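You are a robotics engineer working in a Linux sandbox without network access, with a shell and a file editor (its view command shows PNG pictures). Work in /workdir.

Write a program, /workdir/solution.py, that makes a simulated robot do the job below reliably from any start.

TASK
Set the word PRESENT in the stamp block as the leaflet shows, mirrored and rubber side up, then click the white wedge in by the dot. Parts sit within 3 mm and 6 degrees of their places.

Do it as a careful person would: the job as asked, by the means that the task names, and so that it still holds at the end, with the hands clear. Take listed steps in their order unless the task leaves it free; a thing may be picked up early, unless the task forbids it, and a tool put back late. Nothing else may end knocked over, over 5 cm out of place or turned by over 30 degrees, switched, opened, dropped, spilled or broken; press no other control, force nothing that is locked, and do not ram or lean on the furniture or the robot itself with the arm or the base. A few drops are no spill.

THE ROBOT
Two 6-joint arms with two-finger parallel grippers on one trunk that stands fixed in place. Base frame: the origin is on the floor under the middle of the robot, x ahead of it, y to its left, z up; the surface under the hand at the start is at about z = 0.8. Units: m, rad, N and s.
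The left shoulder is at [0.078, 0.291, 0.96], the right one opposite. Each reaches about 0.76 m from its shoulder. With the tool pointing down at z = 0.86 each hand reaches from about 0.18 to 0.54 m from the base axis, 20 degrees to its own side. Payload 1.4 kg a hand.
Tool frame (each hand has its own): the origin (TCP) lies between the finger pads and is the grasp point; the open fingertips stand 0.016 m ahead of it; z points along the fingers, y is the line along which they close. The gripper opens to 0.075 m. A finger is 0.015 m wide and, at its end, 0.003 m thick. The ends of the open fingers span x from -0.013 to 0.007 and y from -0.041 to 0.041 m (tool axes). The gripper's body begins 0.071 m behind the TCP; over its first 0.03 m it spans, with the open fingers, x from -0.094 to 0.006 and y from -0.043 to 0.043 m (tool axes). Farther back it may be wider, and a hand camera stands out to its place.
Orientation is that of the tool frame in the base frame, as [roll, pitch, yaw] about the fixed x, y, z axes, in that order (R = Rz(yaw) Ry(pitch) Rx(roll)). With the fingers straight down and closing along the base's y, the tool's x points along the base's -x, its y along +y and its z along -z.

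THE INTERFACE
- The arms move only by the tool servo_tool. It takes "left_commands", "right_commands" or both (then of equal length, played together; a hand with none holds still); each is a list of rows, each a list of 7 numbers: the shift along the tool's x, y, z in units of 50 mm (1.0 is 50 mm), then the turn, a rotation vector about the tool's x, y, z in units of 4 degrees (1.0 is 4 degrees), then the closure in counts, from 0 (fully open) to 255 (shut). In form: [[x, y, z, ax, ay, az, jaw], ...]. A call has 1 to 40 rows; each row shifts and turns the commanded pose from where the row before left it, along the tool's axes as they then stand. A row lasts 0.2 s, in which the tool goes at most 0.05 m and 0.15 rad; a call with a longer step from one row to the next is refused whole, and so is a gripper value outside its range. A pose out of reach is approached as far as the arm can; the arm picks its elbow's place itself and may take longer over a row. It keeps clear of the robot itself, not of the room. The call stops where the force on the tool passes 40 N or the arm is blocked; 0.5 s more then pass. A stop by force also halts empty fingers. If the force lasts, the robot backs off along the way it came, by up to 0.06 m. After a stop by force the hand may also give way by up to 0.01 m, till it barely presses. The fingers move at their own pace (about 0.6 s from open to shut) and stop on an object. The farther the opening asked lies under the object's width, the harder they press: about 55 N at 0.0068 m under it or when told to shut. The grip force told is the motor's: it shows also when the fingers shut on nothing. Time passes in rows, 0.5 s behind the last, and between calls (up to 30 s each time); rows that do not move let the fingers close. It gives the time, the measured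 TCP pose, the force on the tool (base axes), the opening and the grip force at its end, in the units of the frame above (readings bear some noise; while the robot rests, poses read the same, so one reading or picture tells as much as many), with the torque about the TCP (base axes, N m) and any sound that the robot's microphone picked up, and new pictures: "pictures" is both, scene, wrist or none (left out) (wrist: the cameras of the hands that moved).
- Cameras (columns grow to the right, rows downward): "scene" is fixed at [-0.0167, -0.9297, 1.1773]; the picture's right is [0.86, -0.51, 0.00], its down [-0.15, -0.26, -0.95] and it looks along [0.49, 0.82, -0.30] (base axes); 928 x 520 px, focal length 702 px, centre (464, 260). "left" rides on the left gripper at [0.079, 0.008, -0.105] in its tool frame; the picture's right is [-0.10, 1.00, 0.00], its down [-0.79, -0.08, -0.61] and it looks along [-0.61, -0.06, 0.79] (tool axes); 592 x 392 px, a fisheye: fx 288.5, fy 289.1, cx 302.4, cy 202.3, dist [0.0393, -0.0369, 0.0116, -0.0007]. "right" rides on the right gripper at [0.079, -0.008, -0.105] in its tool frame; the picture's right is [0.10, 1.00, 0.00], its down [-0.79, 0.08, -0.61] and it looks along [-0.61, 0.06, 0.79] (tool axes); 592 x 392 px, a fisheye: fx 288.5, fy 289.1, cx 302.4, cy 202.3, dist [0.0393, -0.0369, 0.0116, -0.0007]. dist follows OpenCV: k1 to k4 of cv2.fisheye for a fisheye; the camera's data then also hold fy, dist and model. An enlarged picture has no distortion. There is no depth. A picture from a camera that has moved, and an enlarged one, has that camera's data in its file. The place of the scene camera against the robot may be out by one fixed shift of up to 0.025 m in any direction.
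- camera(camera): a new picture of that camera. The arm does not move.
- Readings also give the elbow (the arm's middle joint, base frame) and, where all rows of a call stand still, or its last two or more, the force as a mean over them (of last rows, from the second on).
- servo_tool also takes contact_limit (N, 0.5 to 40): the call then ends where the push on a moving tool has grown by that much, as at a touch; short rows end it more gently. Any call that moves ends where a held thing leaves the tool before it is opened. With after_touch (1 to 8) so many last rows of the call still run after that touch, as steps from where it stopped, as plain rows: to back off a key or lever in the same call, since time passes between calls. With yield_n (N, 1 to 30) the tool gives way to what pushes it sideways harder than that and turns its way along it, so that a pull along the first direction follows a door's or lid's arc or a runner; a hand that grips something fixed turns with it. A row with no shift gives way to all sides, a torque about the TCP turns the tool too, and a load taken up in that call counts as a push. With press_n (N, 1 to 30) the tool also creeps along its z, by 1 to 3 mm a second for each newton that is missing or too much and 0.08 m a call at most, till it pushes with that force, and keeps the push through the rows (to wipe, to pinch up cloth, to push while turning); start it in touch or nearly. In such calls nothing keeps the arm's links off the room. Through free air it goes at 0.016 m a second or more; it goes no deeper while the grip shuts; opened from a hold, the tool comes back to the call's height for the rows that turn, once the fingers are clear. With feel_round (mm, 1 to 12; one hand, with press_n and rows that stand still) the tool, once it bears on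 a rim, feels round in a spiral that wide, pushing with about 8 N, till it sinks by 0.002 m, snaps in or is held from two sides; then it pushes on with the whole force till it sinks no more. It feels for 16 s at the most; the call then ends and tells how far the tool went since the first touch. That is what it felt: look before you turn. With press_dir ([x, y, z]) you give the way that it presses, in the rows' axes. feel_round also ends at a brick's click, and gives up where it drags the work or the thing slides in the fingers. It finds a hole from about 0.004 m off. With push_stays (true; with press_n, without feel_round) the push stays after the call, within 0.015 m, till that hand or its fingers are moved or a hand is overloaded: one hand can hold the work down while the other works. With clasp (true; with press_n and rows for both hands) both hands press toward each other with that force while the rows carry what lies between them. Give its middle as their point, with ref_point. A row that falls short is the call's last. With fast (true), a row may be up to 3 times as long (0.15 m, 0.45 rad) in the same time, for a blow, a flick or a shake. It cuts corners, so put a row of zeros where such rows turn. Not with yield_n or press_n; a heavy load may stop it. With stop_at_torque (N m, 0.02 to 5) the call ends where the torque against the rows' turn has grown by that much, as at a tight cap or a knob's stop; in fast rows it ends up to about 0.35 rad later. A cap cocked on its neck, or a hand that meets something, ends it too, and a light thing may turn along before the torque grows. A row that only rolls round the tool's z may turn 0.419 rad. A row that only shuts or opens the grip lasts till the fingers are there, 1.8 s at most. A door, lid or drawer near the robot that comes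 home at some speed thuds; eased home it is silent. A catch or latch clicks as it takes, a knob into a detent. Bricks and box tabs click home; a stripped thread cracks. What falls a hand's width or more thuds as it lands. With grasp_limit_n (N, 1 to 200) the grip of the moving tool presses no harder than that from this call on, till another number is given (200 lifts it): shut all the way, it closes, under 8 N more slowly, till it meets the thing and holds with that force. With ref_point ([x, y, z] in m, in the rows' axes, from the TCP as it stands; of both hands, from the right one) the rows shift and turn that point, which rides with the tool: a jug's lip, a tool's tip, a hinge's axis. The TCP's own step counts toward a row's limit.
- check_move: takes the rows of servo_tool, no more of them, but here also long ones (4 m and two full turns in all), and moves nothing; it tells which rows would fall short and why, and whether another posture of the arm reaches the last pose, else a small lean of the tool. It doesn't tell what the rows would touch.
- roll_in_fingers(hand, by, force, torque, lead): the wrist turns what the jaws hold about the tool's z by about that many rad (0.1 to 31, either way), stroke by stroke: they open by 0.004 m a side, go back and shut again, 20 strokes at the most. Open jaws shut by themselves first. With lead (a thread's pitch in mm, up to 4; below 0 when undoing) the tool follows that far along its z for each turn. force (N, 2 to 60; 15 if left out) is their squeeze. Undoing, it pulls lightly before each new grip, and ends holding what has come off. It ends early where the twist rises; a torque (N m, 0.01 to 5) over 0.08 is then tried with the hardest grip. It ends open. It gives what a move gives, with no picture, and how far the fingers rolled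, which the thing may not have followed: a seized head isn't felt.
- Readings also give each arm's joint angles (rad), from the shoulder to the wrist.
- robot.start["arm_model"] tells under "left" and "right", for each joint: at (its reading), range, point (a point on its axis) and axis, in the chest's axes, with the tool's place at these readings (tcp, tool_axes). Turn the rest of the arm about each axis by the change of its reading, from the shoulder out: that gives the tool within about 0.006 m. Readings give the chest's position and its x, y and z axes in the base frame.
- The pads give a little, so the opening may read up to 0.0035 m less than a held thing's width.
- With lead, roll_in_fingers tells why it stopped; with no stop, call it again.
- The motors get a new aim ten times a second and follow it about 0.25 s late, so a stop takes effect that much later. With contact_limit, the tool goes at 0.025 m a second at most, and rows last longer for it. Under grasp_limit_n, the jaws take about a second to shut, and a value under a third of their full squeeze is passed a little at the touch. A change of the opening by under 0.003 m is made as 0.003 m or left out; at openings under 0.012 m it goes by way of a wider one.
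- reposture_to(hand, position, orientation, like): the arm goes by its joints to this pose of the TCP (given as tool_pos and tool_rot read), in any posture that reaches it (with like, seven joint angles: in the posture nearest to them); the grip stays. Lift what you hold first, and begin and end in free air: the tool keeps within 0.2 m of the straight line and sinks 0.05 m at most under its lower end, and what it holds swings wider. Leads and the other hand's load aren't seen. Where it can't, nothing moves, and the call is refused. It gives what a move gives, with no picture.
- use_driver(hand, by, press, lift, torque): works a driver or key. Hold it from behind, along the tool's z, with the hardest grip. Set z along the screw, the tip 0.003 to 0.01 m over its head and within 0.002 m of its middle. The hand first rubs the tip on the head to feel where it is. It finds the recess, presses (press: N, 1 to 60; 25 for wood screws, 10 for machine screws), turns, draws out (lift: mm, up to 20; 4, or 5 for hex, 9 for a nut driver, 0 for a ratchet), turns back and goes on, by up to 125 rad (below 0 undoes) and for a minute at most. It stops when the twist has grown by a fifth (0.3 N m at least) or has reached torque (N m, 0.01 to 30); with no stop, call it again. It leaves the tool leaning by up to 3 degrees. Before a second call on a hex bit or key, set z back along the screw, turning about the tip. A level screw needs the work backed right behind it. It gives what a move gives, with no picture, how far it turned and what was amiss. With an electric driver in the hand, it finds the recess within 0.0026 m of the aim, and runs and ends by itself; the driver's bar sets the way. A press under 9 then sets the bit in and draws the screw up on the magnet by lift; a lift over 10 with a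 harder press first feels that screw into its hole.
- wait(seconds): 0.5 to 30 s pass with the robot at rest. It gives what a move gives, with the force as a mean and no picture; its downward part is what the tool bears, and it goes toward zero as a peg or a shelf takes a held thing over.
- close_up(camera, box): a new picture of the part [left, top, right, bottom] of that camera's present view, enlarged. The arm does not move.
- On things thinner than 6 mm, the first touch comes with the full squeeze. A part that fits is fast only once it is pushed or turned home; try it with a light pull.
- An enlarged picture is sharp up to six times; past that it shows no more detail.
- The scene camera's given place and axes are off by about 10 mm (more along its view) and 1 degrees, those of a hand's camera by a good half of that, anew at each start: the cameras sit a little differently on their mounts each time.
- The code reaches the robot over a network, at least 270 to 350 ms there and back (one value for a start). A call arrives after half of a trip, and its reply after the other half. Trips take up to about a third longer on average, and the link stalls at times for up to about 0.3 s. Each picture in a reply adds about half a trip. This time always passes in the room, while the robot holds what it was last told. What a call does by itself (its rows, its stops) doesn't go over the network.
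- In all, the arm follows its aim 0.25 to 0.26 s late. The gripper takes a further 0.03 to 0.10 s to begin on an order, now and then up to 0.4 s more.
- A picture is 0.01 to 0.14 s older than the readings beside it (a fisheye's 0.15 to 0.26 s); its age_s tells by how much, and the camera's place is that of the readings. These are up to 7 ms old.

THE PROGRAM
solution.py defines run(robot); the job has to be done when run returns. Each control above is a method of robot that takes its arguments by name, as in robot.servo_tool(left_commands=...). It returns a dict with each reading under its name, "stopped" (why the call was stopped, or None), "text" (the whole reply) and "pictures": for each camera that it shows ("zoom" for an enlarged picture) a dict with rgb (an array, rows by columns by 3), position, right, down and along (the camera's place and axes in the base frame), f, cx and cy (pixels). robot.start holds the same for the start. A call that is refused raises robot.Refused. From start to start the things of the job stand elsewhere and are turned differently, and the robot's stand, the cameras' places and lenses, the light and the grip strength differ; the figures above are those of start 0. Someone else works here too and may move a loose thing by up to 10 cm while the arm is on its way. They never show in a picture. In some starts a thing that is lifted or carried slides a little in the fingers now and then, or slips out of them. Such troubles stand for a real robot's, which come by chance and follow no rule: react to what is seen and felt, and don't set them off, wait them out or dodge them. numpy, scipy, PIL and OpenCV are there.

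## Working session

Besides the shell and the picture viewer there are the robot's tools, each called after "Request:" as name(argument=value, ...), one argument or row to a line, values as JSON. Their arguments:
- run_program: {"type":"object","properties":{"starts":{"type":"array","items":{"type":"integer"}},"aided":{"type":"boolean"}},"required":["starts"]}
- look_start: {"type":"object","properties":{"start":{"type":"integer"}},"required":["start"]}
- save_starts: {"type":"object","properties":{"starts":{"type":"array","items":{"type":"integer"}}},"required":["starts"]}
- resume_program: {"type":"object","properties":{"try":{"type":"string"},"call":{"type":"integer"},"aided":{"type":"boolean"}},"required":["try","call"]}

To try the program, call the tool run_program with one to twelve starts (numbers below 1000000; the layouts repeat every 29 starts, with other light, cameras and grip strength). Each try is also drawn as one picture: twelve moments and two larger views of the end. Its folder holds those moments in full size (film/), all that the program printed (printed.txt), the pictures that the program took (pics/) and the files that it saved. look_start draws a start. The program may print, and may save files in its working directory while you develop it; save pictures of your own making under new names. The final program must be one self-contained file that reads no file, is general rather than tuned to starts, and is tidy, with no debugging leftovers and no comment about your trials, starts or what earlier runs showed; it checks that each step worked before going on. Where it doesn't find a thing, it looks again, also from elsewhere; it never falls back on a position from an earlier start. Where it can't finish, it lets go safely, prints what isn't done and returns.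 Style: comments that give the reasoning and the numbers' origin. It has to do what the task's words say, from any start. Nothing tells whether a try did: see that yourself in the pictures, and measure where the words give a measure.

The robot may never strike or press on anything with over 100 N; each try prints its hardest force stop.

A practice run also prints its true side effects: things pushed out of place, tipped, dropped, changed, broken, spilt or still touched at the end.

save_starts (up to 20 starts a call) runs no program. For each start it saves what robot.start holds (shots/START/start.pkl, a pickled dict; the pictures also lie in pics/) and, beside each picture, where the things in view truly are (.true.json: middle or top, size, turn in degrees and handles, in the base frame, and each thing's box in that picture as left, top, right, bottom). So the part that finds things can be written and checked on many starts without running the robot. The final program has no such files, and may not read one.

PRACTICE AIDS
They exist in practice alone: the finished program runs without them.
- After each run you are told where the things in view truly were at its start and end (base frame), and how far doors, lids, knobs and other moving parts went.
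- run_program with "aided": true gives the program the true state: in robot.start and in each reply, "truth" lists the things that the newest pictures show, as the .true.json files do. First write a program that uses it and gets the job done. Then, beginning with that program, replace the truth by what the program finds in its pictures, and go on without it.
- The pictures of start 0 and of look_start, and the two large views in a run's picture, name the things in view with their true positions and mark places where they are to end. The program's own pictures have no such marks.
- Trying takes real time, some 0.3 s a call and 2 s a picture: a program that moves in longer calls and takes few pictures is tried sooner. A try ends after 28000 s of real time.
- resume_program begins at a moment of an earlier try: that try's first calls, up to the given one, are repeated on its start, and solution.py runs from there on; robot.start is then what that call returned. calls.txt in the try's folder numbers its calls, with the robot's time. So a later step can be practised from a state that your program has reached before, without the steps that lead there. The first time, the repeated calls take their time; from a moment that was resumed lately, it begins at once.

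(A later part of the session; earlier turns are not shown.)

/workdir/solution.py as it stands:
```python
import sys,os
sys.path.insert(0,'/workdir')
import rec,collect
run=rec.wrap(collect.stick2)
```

```bash
cd /workdir; ls; wc -l src/*; cat build.py
```

```text
__pycache__
build.py
collect.py
core.py
data.py
dev.py
fits.pkl
k2.py
kin.py
m1.png
m2.png
m3.png
mont.py
mounts.pkl
pics
rec.py
runs
shots
sol.py
solution.py
src
start0
t1.py
t10.py
t11.py
t2.py
t3.py
t4.py
t5.py
t6.py
t6b.py
t6b.txt
t7.py
t8.py
t9.py
tab.py
tops.pkl
u1.py
vis.py
  114 src/0_head.py
   75 src/1_arm.py
  150 src/2_things.py
  144 src/3_view.py
  183 src/4_find.py
  148 src/5_scene.py
   62 src/6_room.py
  257 src/7_hand.py
  147 src/8_plan.py
 1280 total
import glob,sys
s='\n\n'.join(open(f).read().rstrip('\n')+'\n' for f in sorted(glob.glob('/workdir/src/*.py')))
open('/workdir/sol.py','w').write(s)
if 'final' in sys.argv: open('/workdir/solution.py','w').write(s)
```

```bash
cd /workdir; cat src/0_head.py src/1_arm.py src/2_things.py
```

```text
"""Set PRESENT in the stamp block, mirrored and rubber side up, and click the wedge in.

The arms' readings are off by millimetres and degrees, so all fine work is judged in the hand
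cameras. Each picture is fitted to the block and its board, which tells where that hand truly is.
Parts are found by colour and outline. A part that lies on its side, or that no hand can bring to
the slot the right way round, is first set down elsewhere on the board and taken anew.

Unless a comment says otherwise, places are in metres in the block's frame: origin in the middle
of its top, x away from the robot, y along the slot away from the dot, z up. A pose is a 4 x 4
matrix, and most helpers also take stacks of them.
"""
from functools import cached_property
from itertools import product

import cv2
import numpy as np
from scipy import sparse
from scipy.spatial import ConvexHull
from scipy.spatial.transform import Rotation

rad = np.radians
norm = np.linalg.norm
UP = np.array([0.0, 0.0, 1.0])


# ---------------------------------------------------------------------------------------------
# Geometry
# ---------------------------------------------------------------------------------------------

def rot(axis, angle):
    """Rotation about the x, y or z axis (0, 1, 2)."""
    angle = np.asarray(angle, float)
    i, j = (axis + 1) % 3, (axis + 2) % 3
    R = np.zeros(angle.shape + (3, 3))
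    R[..., axis, axis] = 1
    R[..., i, i] = R[..., j, j] = np.cos(angle)
    R[..., j, i], R[..., i, j] = np.sin(angle), -np.sin(angle)
    return R


def pose(R=np.eye(3), p=(0, 0, 0)):
    R, p = np.asarray(R, float), np.asarray(p, float)
    T = np.zeros(np.broadcast_shapes(R.shape[:-2], p.shape[:-1]) + (4, 4))
    T[..., :3, :3], T[..., :3, 3], T[..., 3, 3] = R, p, 1
    return T


def inv(T):
    R = np.swapaxes(T[..., :3, :3], -1, -2)
    return pose(R, -(R @ T[..., :3, 3:])[..., 0])


def apply(T, points):
    return np.asarray(points) @ np.swapaxes(T[..., :3, :3], -1, -2) + T[..., None, :3, 3]


def twist(v):
    """The pose of a shift and a rotation vector, given as six numbers."""
    v = np.array(v, float)
    return pose(Rotation.from_rotvec(v[..., 3:]).as_matrix(), v[..., :3])


def untwist(T):
    return np.concatenate([T[..., :3, 3], Rotation.from_matrix(T[..., :3, :3]).as_rotvec()], -1)


def unit(v):
    return v / (norm(v, axis=-1, keepdims=True) + 1e-12)


def ramp(value, low, high):
    """0 at low, 1 at high."""
    return np.clip((value - low) / (high - low), 0, 1)


def grid(xs, ys, zs):
    return np.stack(np.meshgrid(xs, ys, zs, indexing="ij"), -1).reshape(-1, 3).astype(float)


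def rectangle(half_x, half_y, z, x=0.0):
    """Corners of a level rectangle, anticlockwise from above."""
    return np.array([[x + a * half_x, b * half_y, z] for a, b in ((-1, -1), (1, -1), (1, 1), (-1, 1))])


def segment(a, b, step):
    """Evenly spaced points on an edge, each with the edge's direction: rows of six numbers."""
    a, b = np.asarray(a, float), np.asarray(b, float)
    n = max(1, round(norm(b - a) / step))
    return np.hstack([a + (np.arange(n)[:, None] + 0.5) / n * (b - a), np.tile(unit(b - a), (n, 1))])


def outline(corners, step):
    return np.vstack([segment(a, b, step) for a, b in zip(corners, np.roll(corners, -1, 0))])


def solid(corners):
    """The planes (outward normal, offset) that bound the convex hull of the corners."""
    planes = ConvexHull(corners).equations
    return planes[np.unique(planes.round(5) + 0.0, axis=0, return_index=True)[1]]


def hidden(eye, points, solids, skin=-2e-4):
    """Which points the solids, thickened by skin, hide from the eye."""
    result = np.zeros(len(points), bool)
    for planes in solids:
        a = planes[:, :3] @ eye + planes[:, 3] - skin
        b = points @ planes[:, :3].T + planes[:, 3] - skin
        t = a / np.where(np.abs(a - b) < 1e-12, -1e-12, a - b)
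        result |= np.where(a > b, t, 0).max(1) < np.where(a > b, 1, t).min(1).clip(None, 1)
    return result


def carried(T, solids):
    return [planes @ inv(T) for planes in solids]
# ---------------------------------------------------------------------------------------------
# The arm's kinematics (base frame), from robot.start["arm_model"]
# ---------------------------------------------------------------------------------------------

SIDES = {"left": 1, "right": -1}
# Joints: base, shoulder, elbow, wrist pitch, wrist yaw, roll. The elbow is kept 0.4 rad short of
# straight, where small shifts of the tool would need large turns.
JOINT_LOW = np.array([-2.583, -1.536, 0.4, -1.536, -1.536, -2.059])
JOINT_HIGH = np.array([2.583, 2.059, 3.054, 1.536, 1.536, 2.059])
SHOULDER, UPPER_ARM, FOREARM, WRIST = 0.02, 0.264, (0.245, 0.06), 0.074
FLANGE_TO_TCP = np.array([0.0439, 0, 0.1663])
FORWARD = rot(1, np.pi / 2)
DOWN = rot(1, np.pi)


def arm_base(side):
    return np.array([0.06, 0.3 * SIDES[side], 0.96])


def links(side, q):
    """The poses behind each of the six joints, and last that of the tool."""
    q = np.asarray(q, float)
    steps = [pose(rot(2, q[..., 0]), arm_base(side)),
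             pose(rot(1, q[..., 1]), (SHOULDER, 0, 0)),
             pose(rot(1, q[..., 2] - np.pi / 2), (0, 0, UPPER_ARM)),
             pose(rot(1, q[..., 3]), (FOREARM[0], 0, FOREARM[1])),
             pose(rot(2, q[..., 4]), (WRIST, 0, 0)),
             pose(FORWARD @ rot(2, q[..., 5])),
             pose(p=FLANGE_TO_TCP)]
    chain = steps[:1]
    for step in steps[1:]:
        chain.append(chain[-1] @ step)
    return chain


def fk(side, q):
    return links(side, q)[-1]


def ik(side, T):
    """Joint angles for a tool pose, elbow up. Out of reach, the elbow lies beyond its range."""
    R = T[..., :3, :3]
    wrist = T[..., :3, 3] - R @ FLANGE_TO_TCP - arm_base(side)
    base = np.arctan2(wrist[..., 1], wrist[..., 0])
    along = (rot(2, -base) @ R)[..., 2]
    yaw = np.arcsin(np.clip(along[..., 1], -1, 1))
    pitch = np.arctan2(-along[..., 2], along[..., 0])
    out = np.hypot(wrist[..., 0], wrist[..., 1]) - SHOULDER - WRIST * np.cos(pitch)
    high = wrist[..., 2] + WRIST * np.sin(pitch)
    span = np.hypot(out, high)
    cosine = (UPPER_ARM ** 2 + span ** 2 - np.hypot(*FOREARM) ** 2) / (2 * UPPER_ARM * span)
    upper = np.arctan2(high, out) + np.arccos(np.clip(cosine, -1, 1))
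    fore = (np.arctan2(FOREARM[1], FOREARM[0])
            - np.arctan2(high - UPPER_ARM * np.sin(upper), out - UPPER_ARM * np.cos(upper)))
    rest = np.swapaxes(rot(2, base) @ rot(1, pitch) @ rot(2, yaw) @ FORWARD, -1, -2) @ R
    return np.stack([base, np.pi / 2 - upper, np.where(np.abs(cosine) < 1, fore + upper, 0),
                     pitch - fore, yaw, np.arctan2(rest[..., 1, 0], rest[..., 0, 0])], -1)


def joint_room(q):
    """How far the tightest joint is from its limit."""
    return np.minimum(q - JOINT_LOW, JOINT_HIGH - q).min(-1)


def attitude(yaw, tilt):
    """Fingers down, turned by yaw and leaning by tilt toward the camera's side (degrees)."""
    return rot(2, rad(yaw)) @ rot(1, -rad(tilt)) @ DOWN


def nominal_mount(side):
    """The hand camera in the tool frame, as the robot's description gives it."""
    s = SIDES[side]
    right, along = np.array([-0.0976 * s, 0.9952, 0]), np.array([-0.6092, -0.0597 * s, 0.7908])
    R = Rotation.from_matrix(np.c_[right, np.cross(along, right), along]).as_matrix()
    return pose(R, (0.0792, 0.0078 * s, -0.1047))
# ---------------------------------------------------------------------------------------------
# The things, as measured in close-ups
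# ---------------------------------------------------------------------------------------------

BLOCK_X, BLOCK_Y = 0.025, 0.0875                  # half sizes
SLOT_X, SLOT_Y, SLOT_Z = 0.0116, 0.0686, -0.009   # half sizes, and the floor
BOARD_MID, BOARD_X, BOARD_Y, BOARD_Z = -0.03, 0.105, 0.23, -0.024
TABLE_Z = -0.033
DOT_Y, DOT_RADIUS = -0.078, 0.0052
CLEAT_X, CLEAT_Y, CLEAT_Z = 0.033, 0.096, -0.016  # the cleats round the block's corners
PART_Y = 0.011                                    # every part is 22 mm across the slot

# Colour as hue (degrees) and saturation in the plane of View.chroma.
COLOURS = {"orange": (62, 1.36), "blue": (250, 0.82), "red": (31, 1.17), "green": (137, 0.74),
           "yellow": (80, 1.42), "teal": (202, 0.69), "pink": (11, 0.69), "purple": (316, 0.51)}
BOARD_CHROMA = np.array([0.095, 0.247])

# The rubber letters seen from above, hence mirrored: loops of x, y in tenths of a millimetre.
GLYPHS = {
    "T": ["-67,85 67,85 67,55 17,55 17,-85 -17,-85 -17,55 -67,55"],
    "N": ["-84,85 -48,85 -48,-25 54,85 84,85 84,-85 48,-85 48,25 -54,-85 -84,-85"],
    "E": ["-56,85 59,85 59,-85 -59,-85 -59,-55 18,-55 18,-15 -54,-15 -54,15 18,15 18,55 -56,55"],
    "S": ["-9,86 -32,80 -46,71 -46,34 -21,50 -6,55 12,51 17,41 10,29 -26,7 -45,-10 -54,-38 -48,-59 "
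          "-34,-75 -18,-83 4,-86 30,-80 52,-66 52,-24 31,-43 8,-54 -10,-51 -17,-38 -10,-25 28,-1 "
          "45,14 54,40 50,58 34,76 16,83"],
    "R": ["72,85 4,85 -13,78 -26,67 -35,51 -36,26 -31,11 -14,-6 -74,-85 -30,-85 6,-34 20,-21 36,-19 "
          "36,-85 72,-85", "36,53 36,16 20,16 6,22 1,34 5,46 18,53"],
    "P": ["62,85 -8,85 -27,82 -43,75 -55,63 -63,45 -62,17 -54,2 -41,-9 -22,-15 24,-18 24,-85 62,-85",
          "22,52 22,16 -7,16 -17,20 -23,33 -18,47 -4,52"],
}

# The leaflet's order, from the slot's far end to the dot: letter, colour, width.
WORD = [("T", "orange", 0.018), ("N", "blue", 0.021), ("E", "red", 0.016), ("S", "green", 0.015),
        ("E", "red", 0.016), ("R", "yellow", 0.019), ("P", "teal", 0.017), ("wedge", None, 0.014)]
SPARES = [("L", "pink", 0.014), ("A", "purple", 0.020)]


def ground(points):
    """Height of the table, the board, the cleats or the block under the points."""
    x, y = np.abs(points[..., 0]), np.abs(points[..., 1])
    z = np.where((np.abs(points[..., 0] - BOARD_MID) < BOARD_X) & (y < BOARD_Y), BOARD_Z, TABLE_Z)
    z = np.where((x < CLEAT_X) & (y < CLEAT_Y) & (y > SLOT_Y) & (x > 0.008), CLEAT_Z, z)
    z = np.where((x < BLOCK_X) & (y < BLOCK_Y), 0.0, z)
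    return np.where((x < SLOT_X) & (y < SLOT_Y), SLOT_Z, z)


class Fixture:
    """The edges of the block and its board, against which every picture is placed."""

    def __init__(self):
        turn = np.arange(16) * np.pi / 8
        dot = np.c_[DOT_RADIUS * np.cos(turn), DOT_Y + DOT_RADIUS * np.sin(turn), np.full(16, 0.0008)]
        groups = {"rim": outline(rectangle(BLOCK_X, BLOCK_Y, 0), 0.003),
                  "foot": outline(rectangle(BLOCK_X, BLOCK_Y, BOARD_Z + 0.001), 0.004),
                  "slot": outline(rectangle(SLOT_X, SLOT_Y, 0), 0.003),
                  "floor": outline(rectangle(SLOT_X, SLOT_Y, SLOT_Z), 0.005),
                  "dot": outline(dot, 0.01),
                  "board": outline(rectangle(BOARD_X, BOARD_Y, BOARD_Z, BOARD_MID), 0.008),
                  "board foot": outline(rectangle(BOARD_X, BOARD_Y, TABLE_Z + 0.0018, BOARD_MID), 0.012)}
        self.edges = np.vstack(list(groups.values()))
        self.names = np.concatenate([[name] * len(edges) for name, edges in groups.items()])
        self.solids = [solid(grid((BOARD_MID - BOARD_X, BOARD_MID + BOARD_X), (-BOARD_Y, BOARD_Y),
                                  (TABLE_Z, BOARD_Z)))]
        for s in (1, -1):
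            self.solids += [solid(grid((s * SLOT_X, s * BLOCK_X), (-BLOCK_Y, BLOCK_Y), (BOARD_Z, 0))),
                            solid(grid((-BLOCK_X, BLOCK_X), (s * SLOT_Y, s * BLOCK_Y), (BOARD_Z, 0)))]
            self.solids += [solid(grid((s * 0.008, s * CLEAT_X), (t * SLOT_Y, t * CLEAT_Y), (BOARD_Z, CLEAT_Z)))
                            for t in (1, -1)]


FIXTURE = Fixture()
BODY, OUTSIDE, PLATE, RUBBER = range(4)           # what a spot of a picture may show


class Part:
    """A stamp or the wedge. Its frame: x along its width, y up the letter, z to the rubber side."""

    def __init__(self, name, colour, width):
        self.name, self.colour = name, colour
        self.pose = None
        self.seated = False
        self.symmetric = name in ("N", "wedge")   # alike after a half turn about z
        a, b = width / 2, PART_Y
        if colour:    # 21 mm of body with a chamfered foot, 1.5 mm of plate, 1.5 mm of rubber
            c, top, taper, inset = 0.012, 0.0088, 0.0012, 0.0012
        else:         # the wedge tapers on all sides toward its foot
            c, top, taper, inset = 0.010, 0.010, 0.005, 0.003
        self.half = np.array([a, b, c])
        rings = [rectangle(a - inset, b - inset, -c), rectangle(a, b, taper - c), rectangle(a, b, top)]
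        body = solid(np.vstack(rings))
        self.solid = solid(np.vstack(rings + [rectangle(a - 0.001, b - 0.001, min(c, 0.0105))]))
        edges = [outline(ring, 0.002) for ring in rings]
        edges += [segment(p, q, 0.002) for low, high in zip(rings, rings[1:]) for p, q in zip(low, high)]
        edges = np.vstack(edges)
        # An edge shows where one of the two faces that meet in it is turned to the eye.
        nearest = np.argsort(-(edges[:, :3] @ body[:, :3].T + body[:, 3]))[:, :2]
        self.edges, self.faces = edges, body[nearest, :3]
        self.body_edges = len(edges)
        self.skin = np.vstack([edges[:, :3], rectangle(a * 0.6, b * 0.7, c)])

        # Spots on its faces: place, normal and what they show.
        spread = np.linspace(-0.75, 0.75, 4)
        heights = (top + taper - c) / 2 + spread * (top - taper + c) / 2
        spots = [(grid(spread * (a - inset), spread * (b - inset), [-c]), -UP, BODY)]
        for s in (1, -1):
            spots += [(grid([s * a], spread * b, heights), (s, 0, 0), BODY),
                      (grid(spread * a, [s * b], heights), (0, s, 0), BODY)]
        if not colour:
            spots.append((grid(spread * a, spread * b, [top]), UP, BODY))
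        else:
            for s in (1, -1):
                spots += [(grid([s * (a - 0.001)], spread * b, [0.0098]), (s, 0, 0), PLATE),
                          (grid(spread * a, [s * (b - 0.001)], [0.0098]), (0, s, 0), PLATE)]
            spots += self._lettering(a, b)
        self.spots = np.vstack([points for points, _, _ in spots])
        self.normals = np.vstack([np.tile(normal, (len(points), 1)) for points, normal, _ in spots])
        self.shows = np.concatenate([[shows] * len(points) for points, _, shows in spots])

    def _lettering(self, a, b):
        """Adds the letter's outline to the edges and gives the spots on the rubber and the plate."""
        loops = [np.array([pair.split(",") for pair in loop.split()], np.float32) * 1e-4
                 for loop in GLYPHS.get(self.name, [])]
        if not loops:
            return []
        edges = np.vstack([outline(np.c_[loop, np.full(len(loop), 0.012)], 0.002) for loop in loops])
        self.edges = np.vstack([self.edges, edges])
        self.faces = np.vstack([self.faces, np.tile(UP, (len(edges), 2, 1))])
        points = grid(np.linspace(0.0018 - a, a - 0.0018, 9), np.linspace(0.0018 - b, b - 0.0018, 12), [0.0])
        depth = np.array([[cv2.pointPolygonTest(loop * 1e3, (x * 1e3, y * 1e3), True) for loop in loops]
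                          for x, y, _ in points])                  # in mm; further loops are holes
        depth = (depth * ([1] + [-1] * (len(loops) - 1))).min(1)
        return [(points[depth > 0.3] + 0.012 * UP, UP, RUBBER), (points[depth < -0.5] + 0.011 * UP, UP, PLATE)]

    def settled(self, T):
        """The pose raised or lowered until the part rests on what is under it."""
        points = apply(T, self.skin * 0.999)
        T = T.copy()
        T[..., 2, 3] += (ground(points) - points[..., 2]).max(-1)
        return T


def finger_solids(opening):
    """The gripper as far as it shows in its own camera (tool frame)."""
    # Sections of a finger: z, front x, back x, thickness.
    sections = [(0.016, 0.006, -0.006, 0.003), (-0.012, 0.007, -0.027, 0.008), (-0.062, 0.008, -0.07, 0.027)]
    solids = [solid(grid((-0.094, 0.008), (-0.06, 0.06), (-0.1, -0.058)))]
    for s, pair in product((1, -1), zip(sections, sections[1:])):
        solids.append(solid([[x, s * y, z] for z, front, back, thick in pair for x in (front, back)
                             for y in (opening / 2, opening / 2 + thick)]))
    return solids
```

```bash
cd /workdir; cat src/3_view.py src/4_find.py
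```

```text
# ---------------------------------------------------------------------------------------------
# Pictures
# ---------------------------------------------------------------------------------------------

NUDGES = twist(np.eye(6) * 1e-5)


def sample(image, pixels):
    """The image between its pixels, at places given in an array of any shape."""
    flat = np.asarray(pixels, np.float32).reshape(-1, 2)
    sheet = np.resize(flat, (len(flat) // 1024 + 1, 1024, 2))      # remap wants a 2-D table
    values = cv2.remap(image, sheet, None, cv2.INTER_LINEAR, borderMode=cv2.BORDER_REPLICATE)
    channels = image.shape[2:]
    return values.reshape((-1,) + channels)[:len(flat)].reshape(pixels.shape[:-1] + channels)


def blur(image, sigma):
    return cv2.GaussianBlur(image, (0, 0), sigma)


class View:
    """A picture of a hand camera, with the camera's pose and the fingers that stand in it."""

    def __init__(self, picture, camera_pose, fingers):
        self.rgb = picture["rgb"].astype(np.float32)
        self.focal = np.array([picture["f"], picture.get("fy", picture["f"])])
        self.centre = np.array([picture["cx"], picture["cy"]])
        self.dist = picture["dist"] if picture.get("model") == "fisheye" else None
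        self.pose = camera_pose
        self.fingers = fingers                    # solids in the camera's frame
        self.board_colour = np.array([160.0, 145.0, 118.0])        # until balance() has measured it

    @property
    def eye(self):
        return self.pose[:3, 3]

    @cached_property
    def tone(self):
        """The root of the brightness, in which the grain is about as strong in shade as in light."""
        return np.sqrt(blur(self.rgb, max(0.6, self.focal[0] / 1100)) + 4)

    def bend(self, angle):
        """The distance from the picture's centre, in focal lengths, of a ray at this angle."""
        if self.dist is None:
            return np.tan(np.minimum(angle, 1.5))
        return angle * (1 + angle ** 2 * np.polyval(self.dist[::-1], angle ** 2))

    def pixels(self, points):
        local = (points - self.eye) @ self.pose[:3, :3]
        off_axis = np.hypot(local[..., :1], local[..., 1:2]) + 1e-12
        return local[..., :2] / off_axis * self.bend(np.arctan2(off_axis, local[..., 2:])) * self.focal + self.centre

    def sees(self, points, solids=()):
        """Which points lie in the picture, behind neither the fingers nor the given solids."""
        pixels = self.pixels(points)
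        ok = ((pixels > 4) & (pixels < np.array(self.rgb.shape[1::-1]) - 5)).all(-1)
        if self.dist is not None:
            ok &= norm(pixels - self.centre, axis=-1) < 296         # the fisheye's corners are black
        ok &= ~hidden(self.eye, points, carried(self.pose, self.fingers), skin=0.002)
        return ok & ~hidden(self.eye, points, solids)

    def scale(self, point):
        """Pixels to the millimetre at that point."""
        return self.focal[0] / norm(point - self.eye) / 1000

    def balance(self):
        """Measures the board's colour, against which all others are judged."""
        points = grid(np.linspace(-0.13, 0.07, 21), np.linspace(-0.22, 0.22, 45), [BOARD_Z])
        points = points[self.sees(points, FIXTURE.solids)]
        if len(points) > 20:
            self.board_colour = np.median(sample(self.rgb, self.pixels(points)), 0)

    def chroma(self, rgb):
        """Log ratios red/green and yellow/blue, zero on grey, and log brightness against the board."""
        logs = np.log((rgb + 6) / (self.board_colour + 6))
        return logs @ np.array([[1, 0.5], [-1, 0.5], [0, -1]]) + BOARD_CHROMA, logs.mean(-1)

    def likeness(self, rgb, colour):
        """How far each pixel looks like a part's body, like anything else, like plate, like rubber."""
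        chroma, brightness = self.chroma(rgb)
        saturation = norm(chroma, axis=-1)
        if colour is None:
            # The wedge is paler than the board, though its shaded sides take on the board's tint.
            body = np.maximum(ramp(saturation, 0.22, 0.14), ramp(saturation, 0.45, 0.35) * ramp(brightness, -0.15, -0.3))
            body *= ramp(brightness, -1.3, -0.9)
        else:
            hue, full = COLOURS[colour]
            along = chroma @ [np.cos(rad(hue)), np.sin(rad(hue))]
            across = np.abs(chroma @ [-np.sin(rad(hue)), np.cos(rad(hue))])
            body = ramp(along / full, 0.4, 0.65) * ramp(across, 0.26, 0.14)
        dull = ramp(saturation, 0.6, 0.4)
        return np.stack([body, 1 - body, dull * ramp(brightness, -0.9, -0.4), dull * ramp(brightness, -0.5, -0.9)])

    def edge_normals(self, T, edges):
        """Where the edges of a thing at pose T show, and the picture's direction across them."""
        pixels = self.pixels(apply(T, edges[:, :3]))
        along = unit(self.pixels(apply(T, edges[:, :3] + 1e-4 * edges[:, 3:])) - pixels)
        return pixels, along[:, ::-1] * [1, -1]

    def edge_slopes(self, T, edges, pixels, normals):
        """How those edges move across themselves as the thing shifts and turns in its own frame."""
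        return np.einsum("kij,ij->ik", self.pixels(apply(T @ NUDGES, edges[:, :3])) - pixels, normals) * 1e5


def profiles(image, pixels, normals, offsets, length=1.5):
    """The image along each normal, averaged over a short piece of the edge."""
    along = normals[:, ::-1] * [1, -1]
    places = pixels[:, None] + normals[:, None] * offsets[:, None]
    return np.mean([sample(image, places + along[:, None] * t) for t in np.linspace(-length, length, 5)], 0)


def nearest_peak(response, offsets, spread):
    """Place and height of each row's strongest peak, near ones being preferred."""
    rows = np.arange(len(response))
    before, middle, after = response[:, :-2], response[:, 1:-1], response[:, 2:]
    peaks = np.where((middle >= before) & (middle >= after), middle, 0)
    k = (peaks * np.exp(-0.5 * (offsets[1:-1] / spread) ** 2)).argmax(1)
    a, b, c = before[rows, k], middle[rows, k], after[rows, k]
    between = np.clip(0.5 * (a - c) / np.minimum(a - 2 * b + c, -1e-9), -0.5, 0.5)
    return offsets[k + 1] + between * (offsets[1] - offsets[0]), peaks[rows, k]


def find_edges(view, pixels, normals, reach, length=1.5):
    """The offset (pixels) and steepness (tone to the pixel) of the edge within reach of each place."""
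    step = max(0.5, reach / 12)
    offsets = np.arange(-np.ceil(reach / step) - 2, np.ceil(reach / step) + 3) * step
    tones = profiles(view.tone, pixels, normals, offsets, length)
    return nearest_peak(norm(tones[:, 2:] - tones[:, :-2], axis=-1) / (2 * step), offsets[1:-1], 0.7 * reach)


def robust_step(slopes, offsets, weights, scale, prior, pull):
    """Least squares that drop offsets far beyond scale; prior (information) draws the step to pull."""
    step = np.zeros(len(prior))
    for slack in (4, 2, 1, 1, 1):
        w = weights / (1 + ((offsets - slopes @ step) / (scale * slack)) ** 2) ** 2 / scale ** 2
        information = slopes.T @ (slopes * w[:, None]) + prior
        step = np.linalg.solve(information, slopes.T @ (w * offsets) + prior @ pull)
    return step, information


def firmness(spread, axes=np.eye(3)):
    """The information of a shift and a turn that are known to these spreads along the given axes."""
    both = np.kron(np.eye(2), axes)
    return both @ np.diag(1 / np.asarray(spread) ** 2) @ both.T
# ---------------------------------------------------------------------------------------------
# Finding a part's pose
# ---------------------------------------------------------------------------------------------

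def resting_turns(leaning):
    """Orientations 15 degrees apart: flat on each face and, if leaning, also resting on an edge."""
    tilts = rad(np.arange(0, 360, 15 if leaning else 90))
    turns = np.concatenate([rot(0, tilts), rot(1, tilts), rot(1, np.pi / 2) @ rot(2, tilts)])
    turns = turns[np.unique(turns[:, 2].round(3) + 0.0, axis=0, return_index=True)[1]]
    return (rot(2, rad(np.arange(0, 360, 15)))[:, None] @ turns).reshape(-1, 3, 3)


def lean(T):
    """The angle by which a part is off resting flat on a face."""
    return np.arccos(np.abs(T[..., 2, :3]).max(-1).clip(0, 1))


def flattened(T):
    """The pose turned the shortest way until a face is level."""
    axis = np.abs(T[2, :3]).argmax()
    up = T[:3, axis] * np.sign(T[2, axis])
    turn = Rotation.from_rotvec(unit(np.cross(up, UP)) * lean(T)).as_matrix()
    return pose(turn @ T[:3, :3], T[:3, 3])


def by_a_step(point):
    """Whether a part there could lean on a step of the ground."""
    return np.ptp(ground(point + grid((-0.017, 0, 0.017), (-0.017, 0, 0.017), [0]))) > 0


def facing(part, eyes):
    """For eyes in the part's frame: which edges show, which of them border it, and how squarely
    each spot is seen."""
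    turned = np.einsum("...ei,efi->...ef", unit(eyes[..., None, :] - part.edges[:, :3]), part.faces) > 0.05
    border = turned[..., 0] != turned[..., 1]
    square = np.einsum("...si,si->...s", unit(eyes[..., None, :] - part.spots), part.normals).clip(0)
    return turned.any(-1), border, square


def feature_maps(view, part, axes, distance, half):
    """A square of the picture, as a camera with these axes would show it at a pixel to the
    millimetre: four maps of likeness, then eight of straight sharp edges, one for each direction."""
    span = (np.arange(6 * half + 3) - 3 * half - 1) / 3000          # worked out three times finer
    points = view.eye + np.stack(np.broadcast_arrays(span, span[:, None], distance), -1) @ axes.T
    pixels = view.pixels(points)
    tone = sample(view.tone, pixels)
    size = (2 * half + 1,) * 2
    maps = [cv2.resize(m, size, interpolation=cv2.INTER_AREA) for m in view.likeness(tone ** 2 - 4, part.colour)]
    dx, dy = (cv2.Sobel(tone, -1, *order, scale=1 / 8) for order in ((1, 0), (0, 1)))
    for angle in np.arange(8) * np.pi / 8:
        c, s = np.cos(angle), np.sin(angle)
        y, x = np.mgrid[-6:7, -6:7]
        line = np.exp(-0.5 * ((x * c + y * s) / 0.6) ** 2 - 0.5 * ((y * c - x * s) / 3) ** 2)
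        line = (line / line.sum()).astype(np.float32)
        across = norm(cv2.filter2D(dy * np.float32(c) - dx * np.float32(s), -1, line.T[::-1]), axis=-1)
        along = cv2.filter2D(norm(dx * np.float32(c) + dy * np.float32(s), axis=-1), -1, line.T[::-1])
        sharp = (across - blur(across, 4)).clip(0)                  # leaves out soft shadows
        maps.append(blur(cv2.dilate(sharp / (sharp + along + 0.02), np.ones((3, 3))), 1.5)[1::3, 1::3])
    maps = np.array(maps, np.float32)
    seen = view.sees(points[1::3, 1::3].reshape(-1, 3)).reshape(size)
    return np.where(seen, maps, np.float32([0.5] * 4 + [0.2] * 8)[:, None, None])


def rough_poses(view, part, near, radius, count):
    """The likeliest poses within radius (mm) of a point, with their scores: every resting
    orientation is slid over the picture as a template."""
    turns = resting_turns(by_a_step(near))
    ahead = unit(near - view.eye)
    right = unit(np.cross(ahead, view.pose[:3, 1]))
    axes, distance = np.c_[right, np.cross(ahead, right), ahead], norm(near - view.eye)
    half = radius + 24                             # no part reaches 24 mm from its middle
    maps = feature_maps(view, part, axes, distance, half)

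    def project(points):
        local = points @ np.swapaxes(turns, 1, 2) @ axes
        return local[..., :2] * 1000 * distance / (distance + local[..., 2:])

    shown, border, square = facing(part, (view.eye - near) @ turns)
    places = project(part.edges[:, :3])
    along = project(part.edges[:, :3] + 1e-4 * part.edges[:, 3:]) - places
    direction = np.round(np.arctan2(along[..., 1], along[..., 0]) * 8 / np.pi).astype(int) % 8
    length = shown * norm(along, axis=-1)
    terms = [(places, 4 + direction, length / length.sum(1, keepdims=True)),
             (project(part.spots), part.shows, square / square.sum(1, keepdims=True) * (1 if part.colour else 0.3))]
    if part.colour:
        terms.append((places + 2 * unit(places), OUTSIDE, 0.6 * border / border.sum(1, keepdims=True)))
    side = 2 * half + 1
    cells = np.hstack([(kind * side + half + at[..., 1].round()) * side + half + at[..., 0].round()
                       for at, kind, _ in terms]).astype(int)
    weights = np.hstack([weight for _, _, weight in terms])
    rows, columns = np.nonzero(weights)
    used, which = np.unique(cells[rows, columns], return_inverse=True)
    templates = sparse.csr_matrix((weights[rows, columns].astype(np.float32), (rows, which)))
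    shifts = np.array([s for s in product(range(-radius, radius + 1), repeat=2) if np.hypot(*s) <= radius])
    scores = templates @ maps.ravel()[used[:, None] + shifts @ [1, side]]
    best = scores.max(1) - 0.02 * (lean(pose(turns)) > 0.1)

    found = []
    for k in np.argsort(-best)[:30 * count]:
        ray = axes @ np.r_[shifts[scores[k].argmax()] / 1000, distance]
        T = pose(turns[k], view.eye + ray)
        for _ in range(3):                         # along the line of sight, onto what it rests on
            T[:3, 3] = view.eye + ray * (part.settled(T)[2, 3] - view.eye[2]) / ray[2]
        if all(difference(part, T, other) > 0.005 for _, other in found):
            found.append((best[k], T))
            if len(found) == count:
                break
    return found


def difference(part, A, B):
    """How far the part's corners lie apart between two poses."""
    corners = grid((-1, 1), (-1, 1), (-1, 1)) * part.half
    twins = [corners, corners * [-1, -1, 1]][:1 + part.symmetric]
    return min(norm(apply(A, corners) - apply(B, twin), axis=-1).max() for twin in twins)


def shown_edges(view, part, T, solids):
    edges = part.edges[facing(part, apply(inv(T), [view.eye])[0])[0]]
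    return edges[view.sees(apply(T, edges[:, :3]), solids)]


def fit_part(views, part, T, rule, prior, solids):
    """The pose near T whose edges fit the pictures, drawn by prior to the pose that rule(T) gives."""
    for reach in (2.5, 1.5, 1.0, 0.7):             # mm
        slopes, offsets, weights = [], [], []
        for view in views:
            edges, scale = shown_edges(view, part, T, solids), view.scale(T[:3, 3])
            pixels, normals = view.edge_normals(T, edges)
            offset, steepness = find_edges(view, pixels, normals, max(1.5, reach * scale), scale)
            slopes.append(view.edge_slopes(T, edges, pixels, normals) / scale)
            offsets.append(offset / scale)
            weights.append(ramp(steepness * max(scale, 3), 0.08, 0.5) * min(1, scale / 3) * 0.3)
        R, aim = T[:3, :3], rule(T)
        slopes = (np.vstack(slopes).reshape(-1, 2, 3) @ R.T).reshape(-1, 6)
        pull = untwist(pose(aim[:3, :3] @ R.T, aim[:3, 3] - T[:3, 3]))
        step, _ = robust_step(slopes, np.hstack(offsets), np.hstack(weights), reach / 3, prior, pull)
        T = pose(twist(step)[:3, :3] @ R, T[:3, 3] + step[:3])
    return T


def fit_resting(views, part, T, solids):
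    """Refines the pose of a part that lies on the ground, flat or leaning as it is in T."""
    if lean(T) > 0.05:
        T = fit_part(views, part, T, part.settled, firmness((0.01, 0.01, 0.004, 0.2, 0.2, 0.3)), solids)
    if lean(T) <= 0.05:
        T = fit_part(views, part, T, lambda A: part.settled(flattened(A)),
                     firmness((0.01, 0.01, 0.0005, 0.01, 0.01, 0.3)), solids)
    return T


def agreement(views, part, T, solids):
    """How well the pictures bear a pose out: the shares of its edges and of its colours found."""
    # Sums and weights. The weights start above zero, so a pose that explains more counts for more.
    edge_hits, colour_hits = [(0, 15)], [(0, 4)]
    for view in views:
        scale = view.scale(T[:3, 3])
        worth = min(1, scale / 3)
        edges = shown_edges(view, part, T, solids)
        offset, steepness = find_edges(view, *view.edge_normals(T, edges), max(2, 1.2 * scale), scale)
        hits = ramp(steepness * max(scale, 3), 0.06, 0.3) * ramp(np.abs(offset) / max(scale, 2), 0.6, 0.25)
        edge_hits.append((hits.sum() * worth, len(hits) * worth))
        _, border, square = facing(part, apply(inv(T), [view.eye])[0])
        points, shows, weights = apply(T, part.spots), part.shows, square
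        if part.colour:
            rim = apply(T, part.edges[border, :3])
            ahead = unit(T[:3, 3] - view.eye)
            outward = rim - T[:3, 3]
            points = np.vstack([points, rim + 0.0015 * unit(outward - np.outer(outward @ ahead, ahead))])
            shows, weights = np.r_[shows, [OUTSIDE] * len(rim)], np.r_[weights, [0.5] * len(rim)]
        weights = weights * view.sees(points, solids) * worth
        likeness = view.likeness(sample(view.rgb, view.pixels(points)), part.colour)
        colour_hits.append((likeness[shows, np.arange(len(points))] @ weights, weights.sum()))
    return np.array([np.divide(*np.sum(hits, 0)) for hits in (edge_hits, colour_hits)])


def locate(views, part, near, radius, solids):
    """Poses near a point that the first picture suggests, refined in all: (score, pose), best first."""
    found = []
    for _, T in rough_poses(views[0], part, near, radius, 16 if by_a_step(near) else 7):
        T = fit_resting(views, part, T, solids)
        found.append((agreement(views, part, T, solids).mean() - 0.03 * (lean(T) > 0.1), T))
    return sorted(found, key=lambda pair: -pair[0])
```

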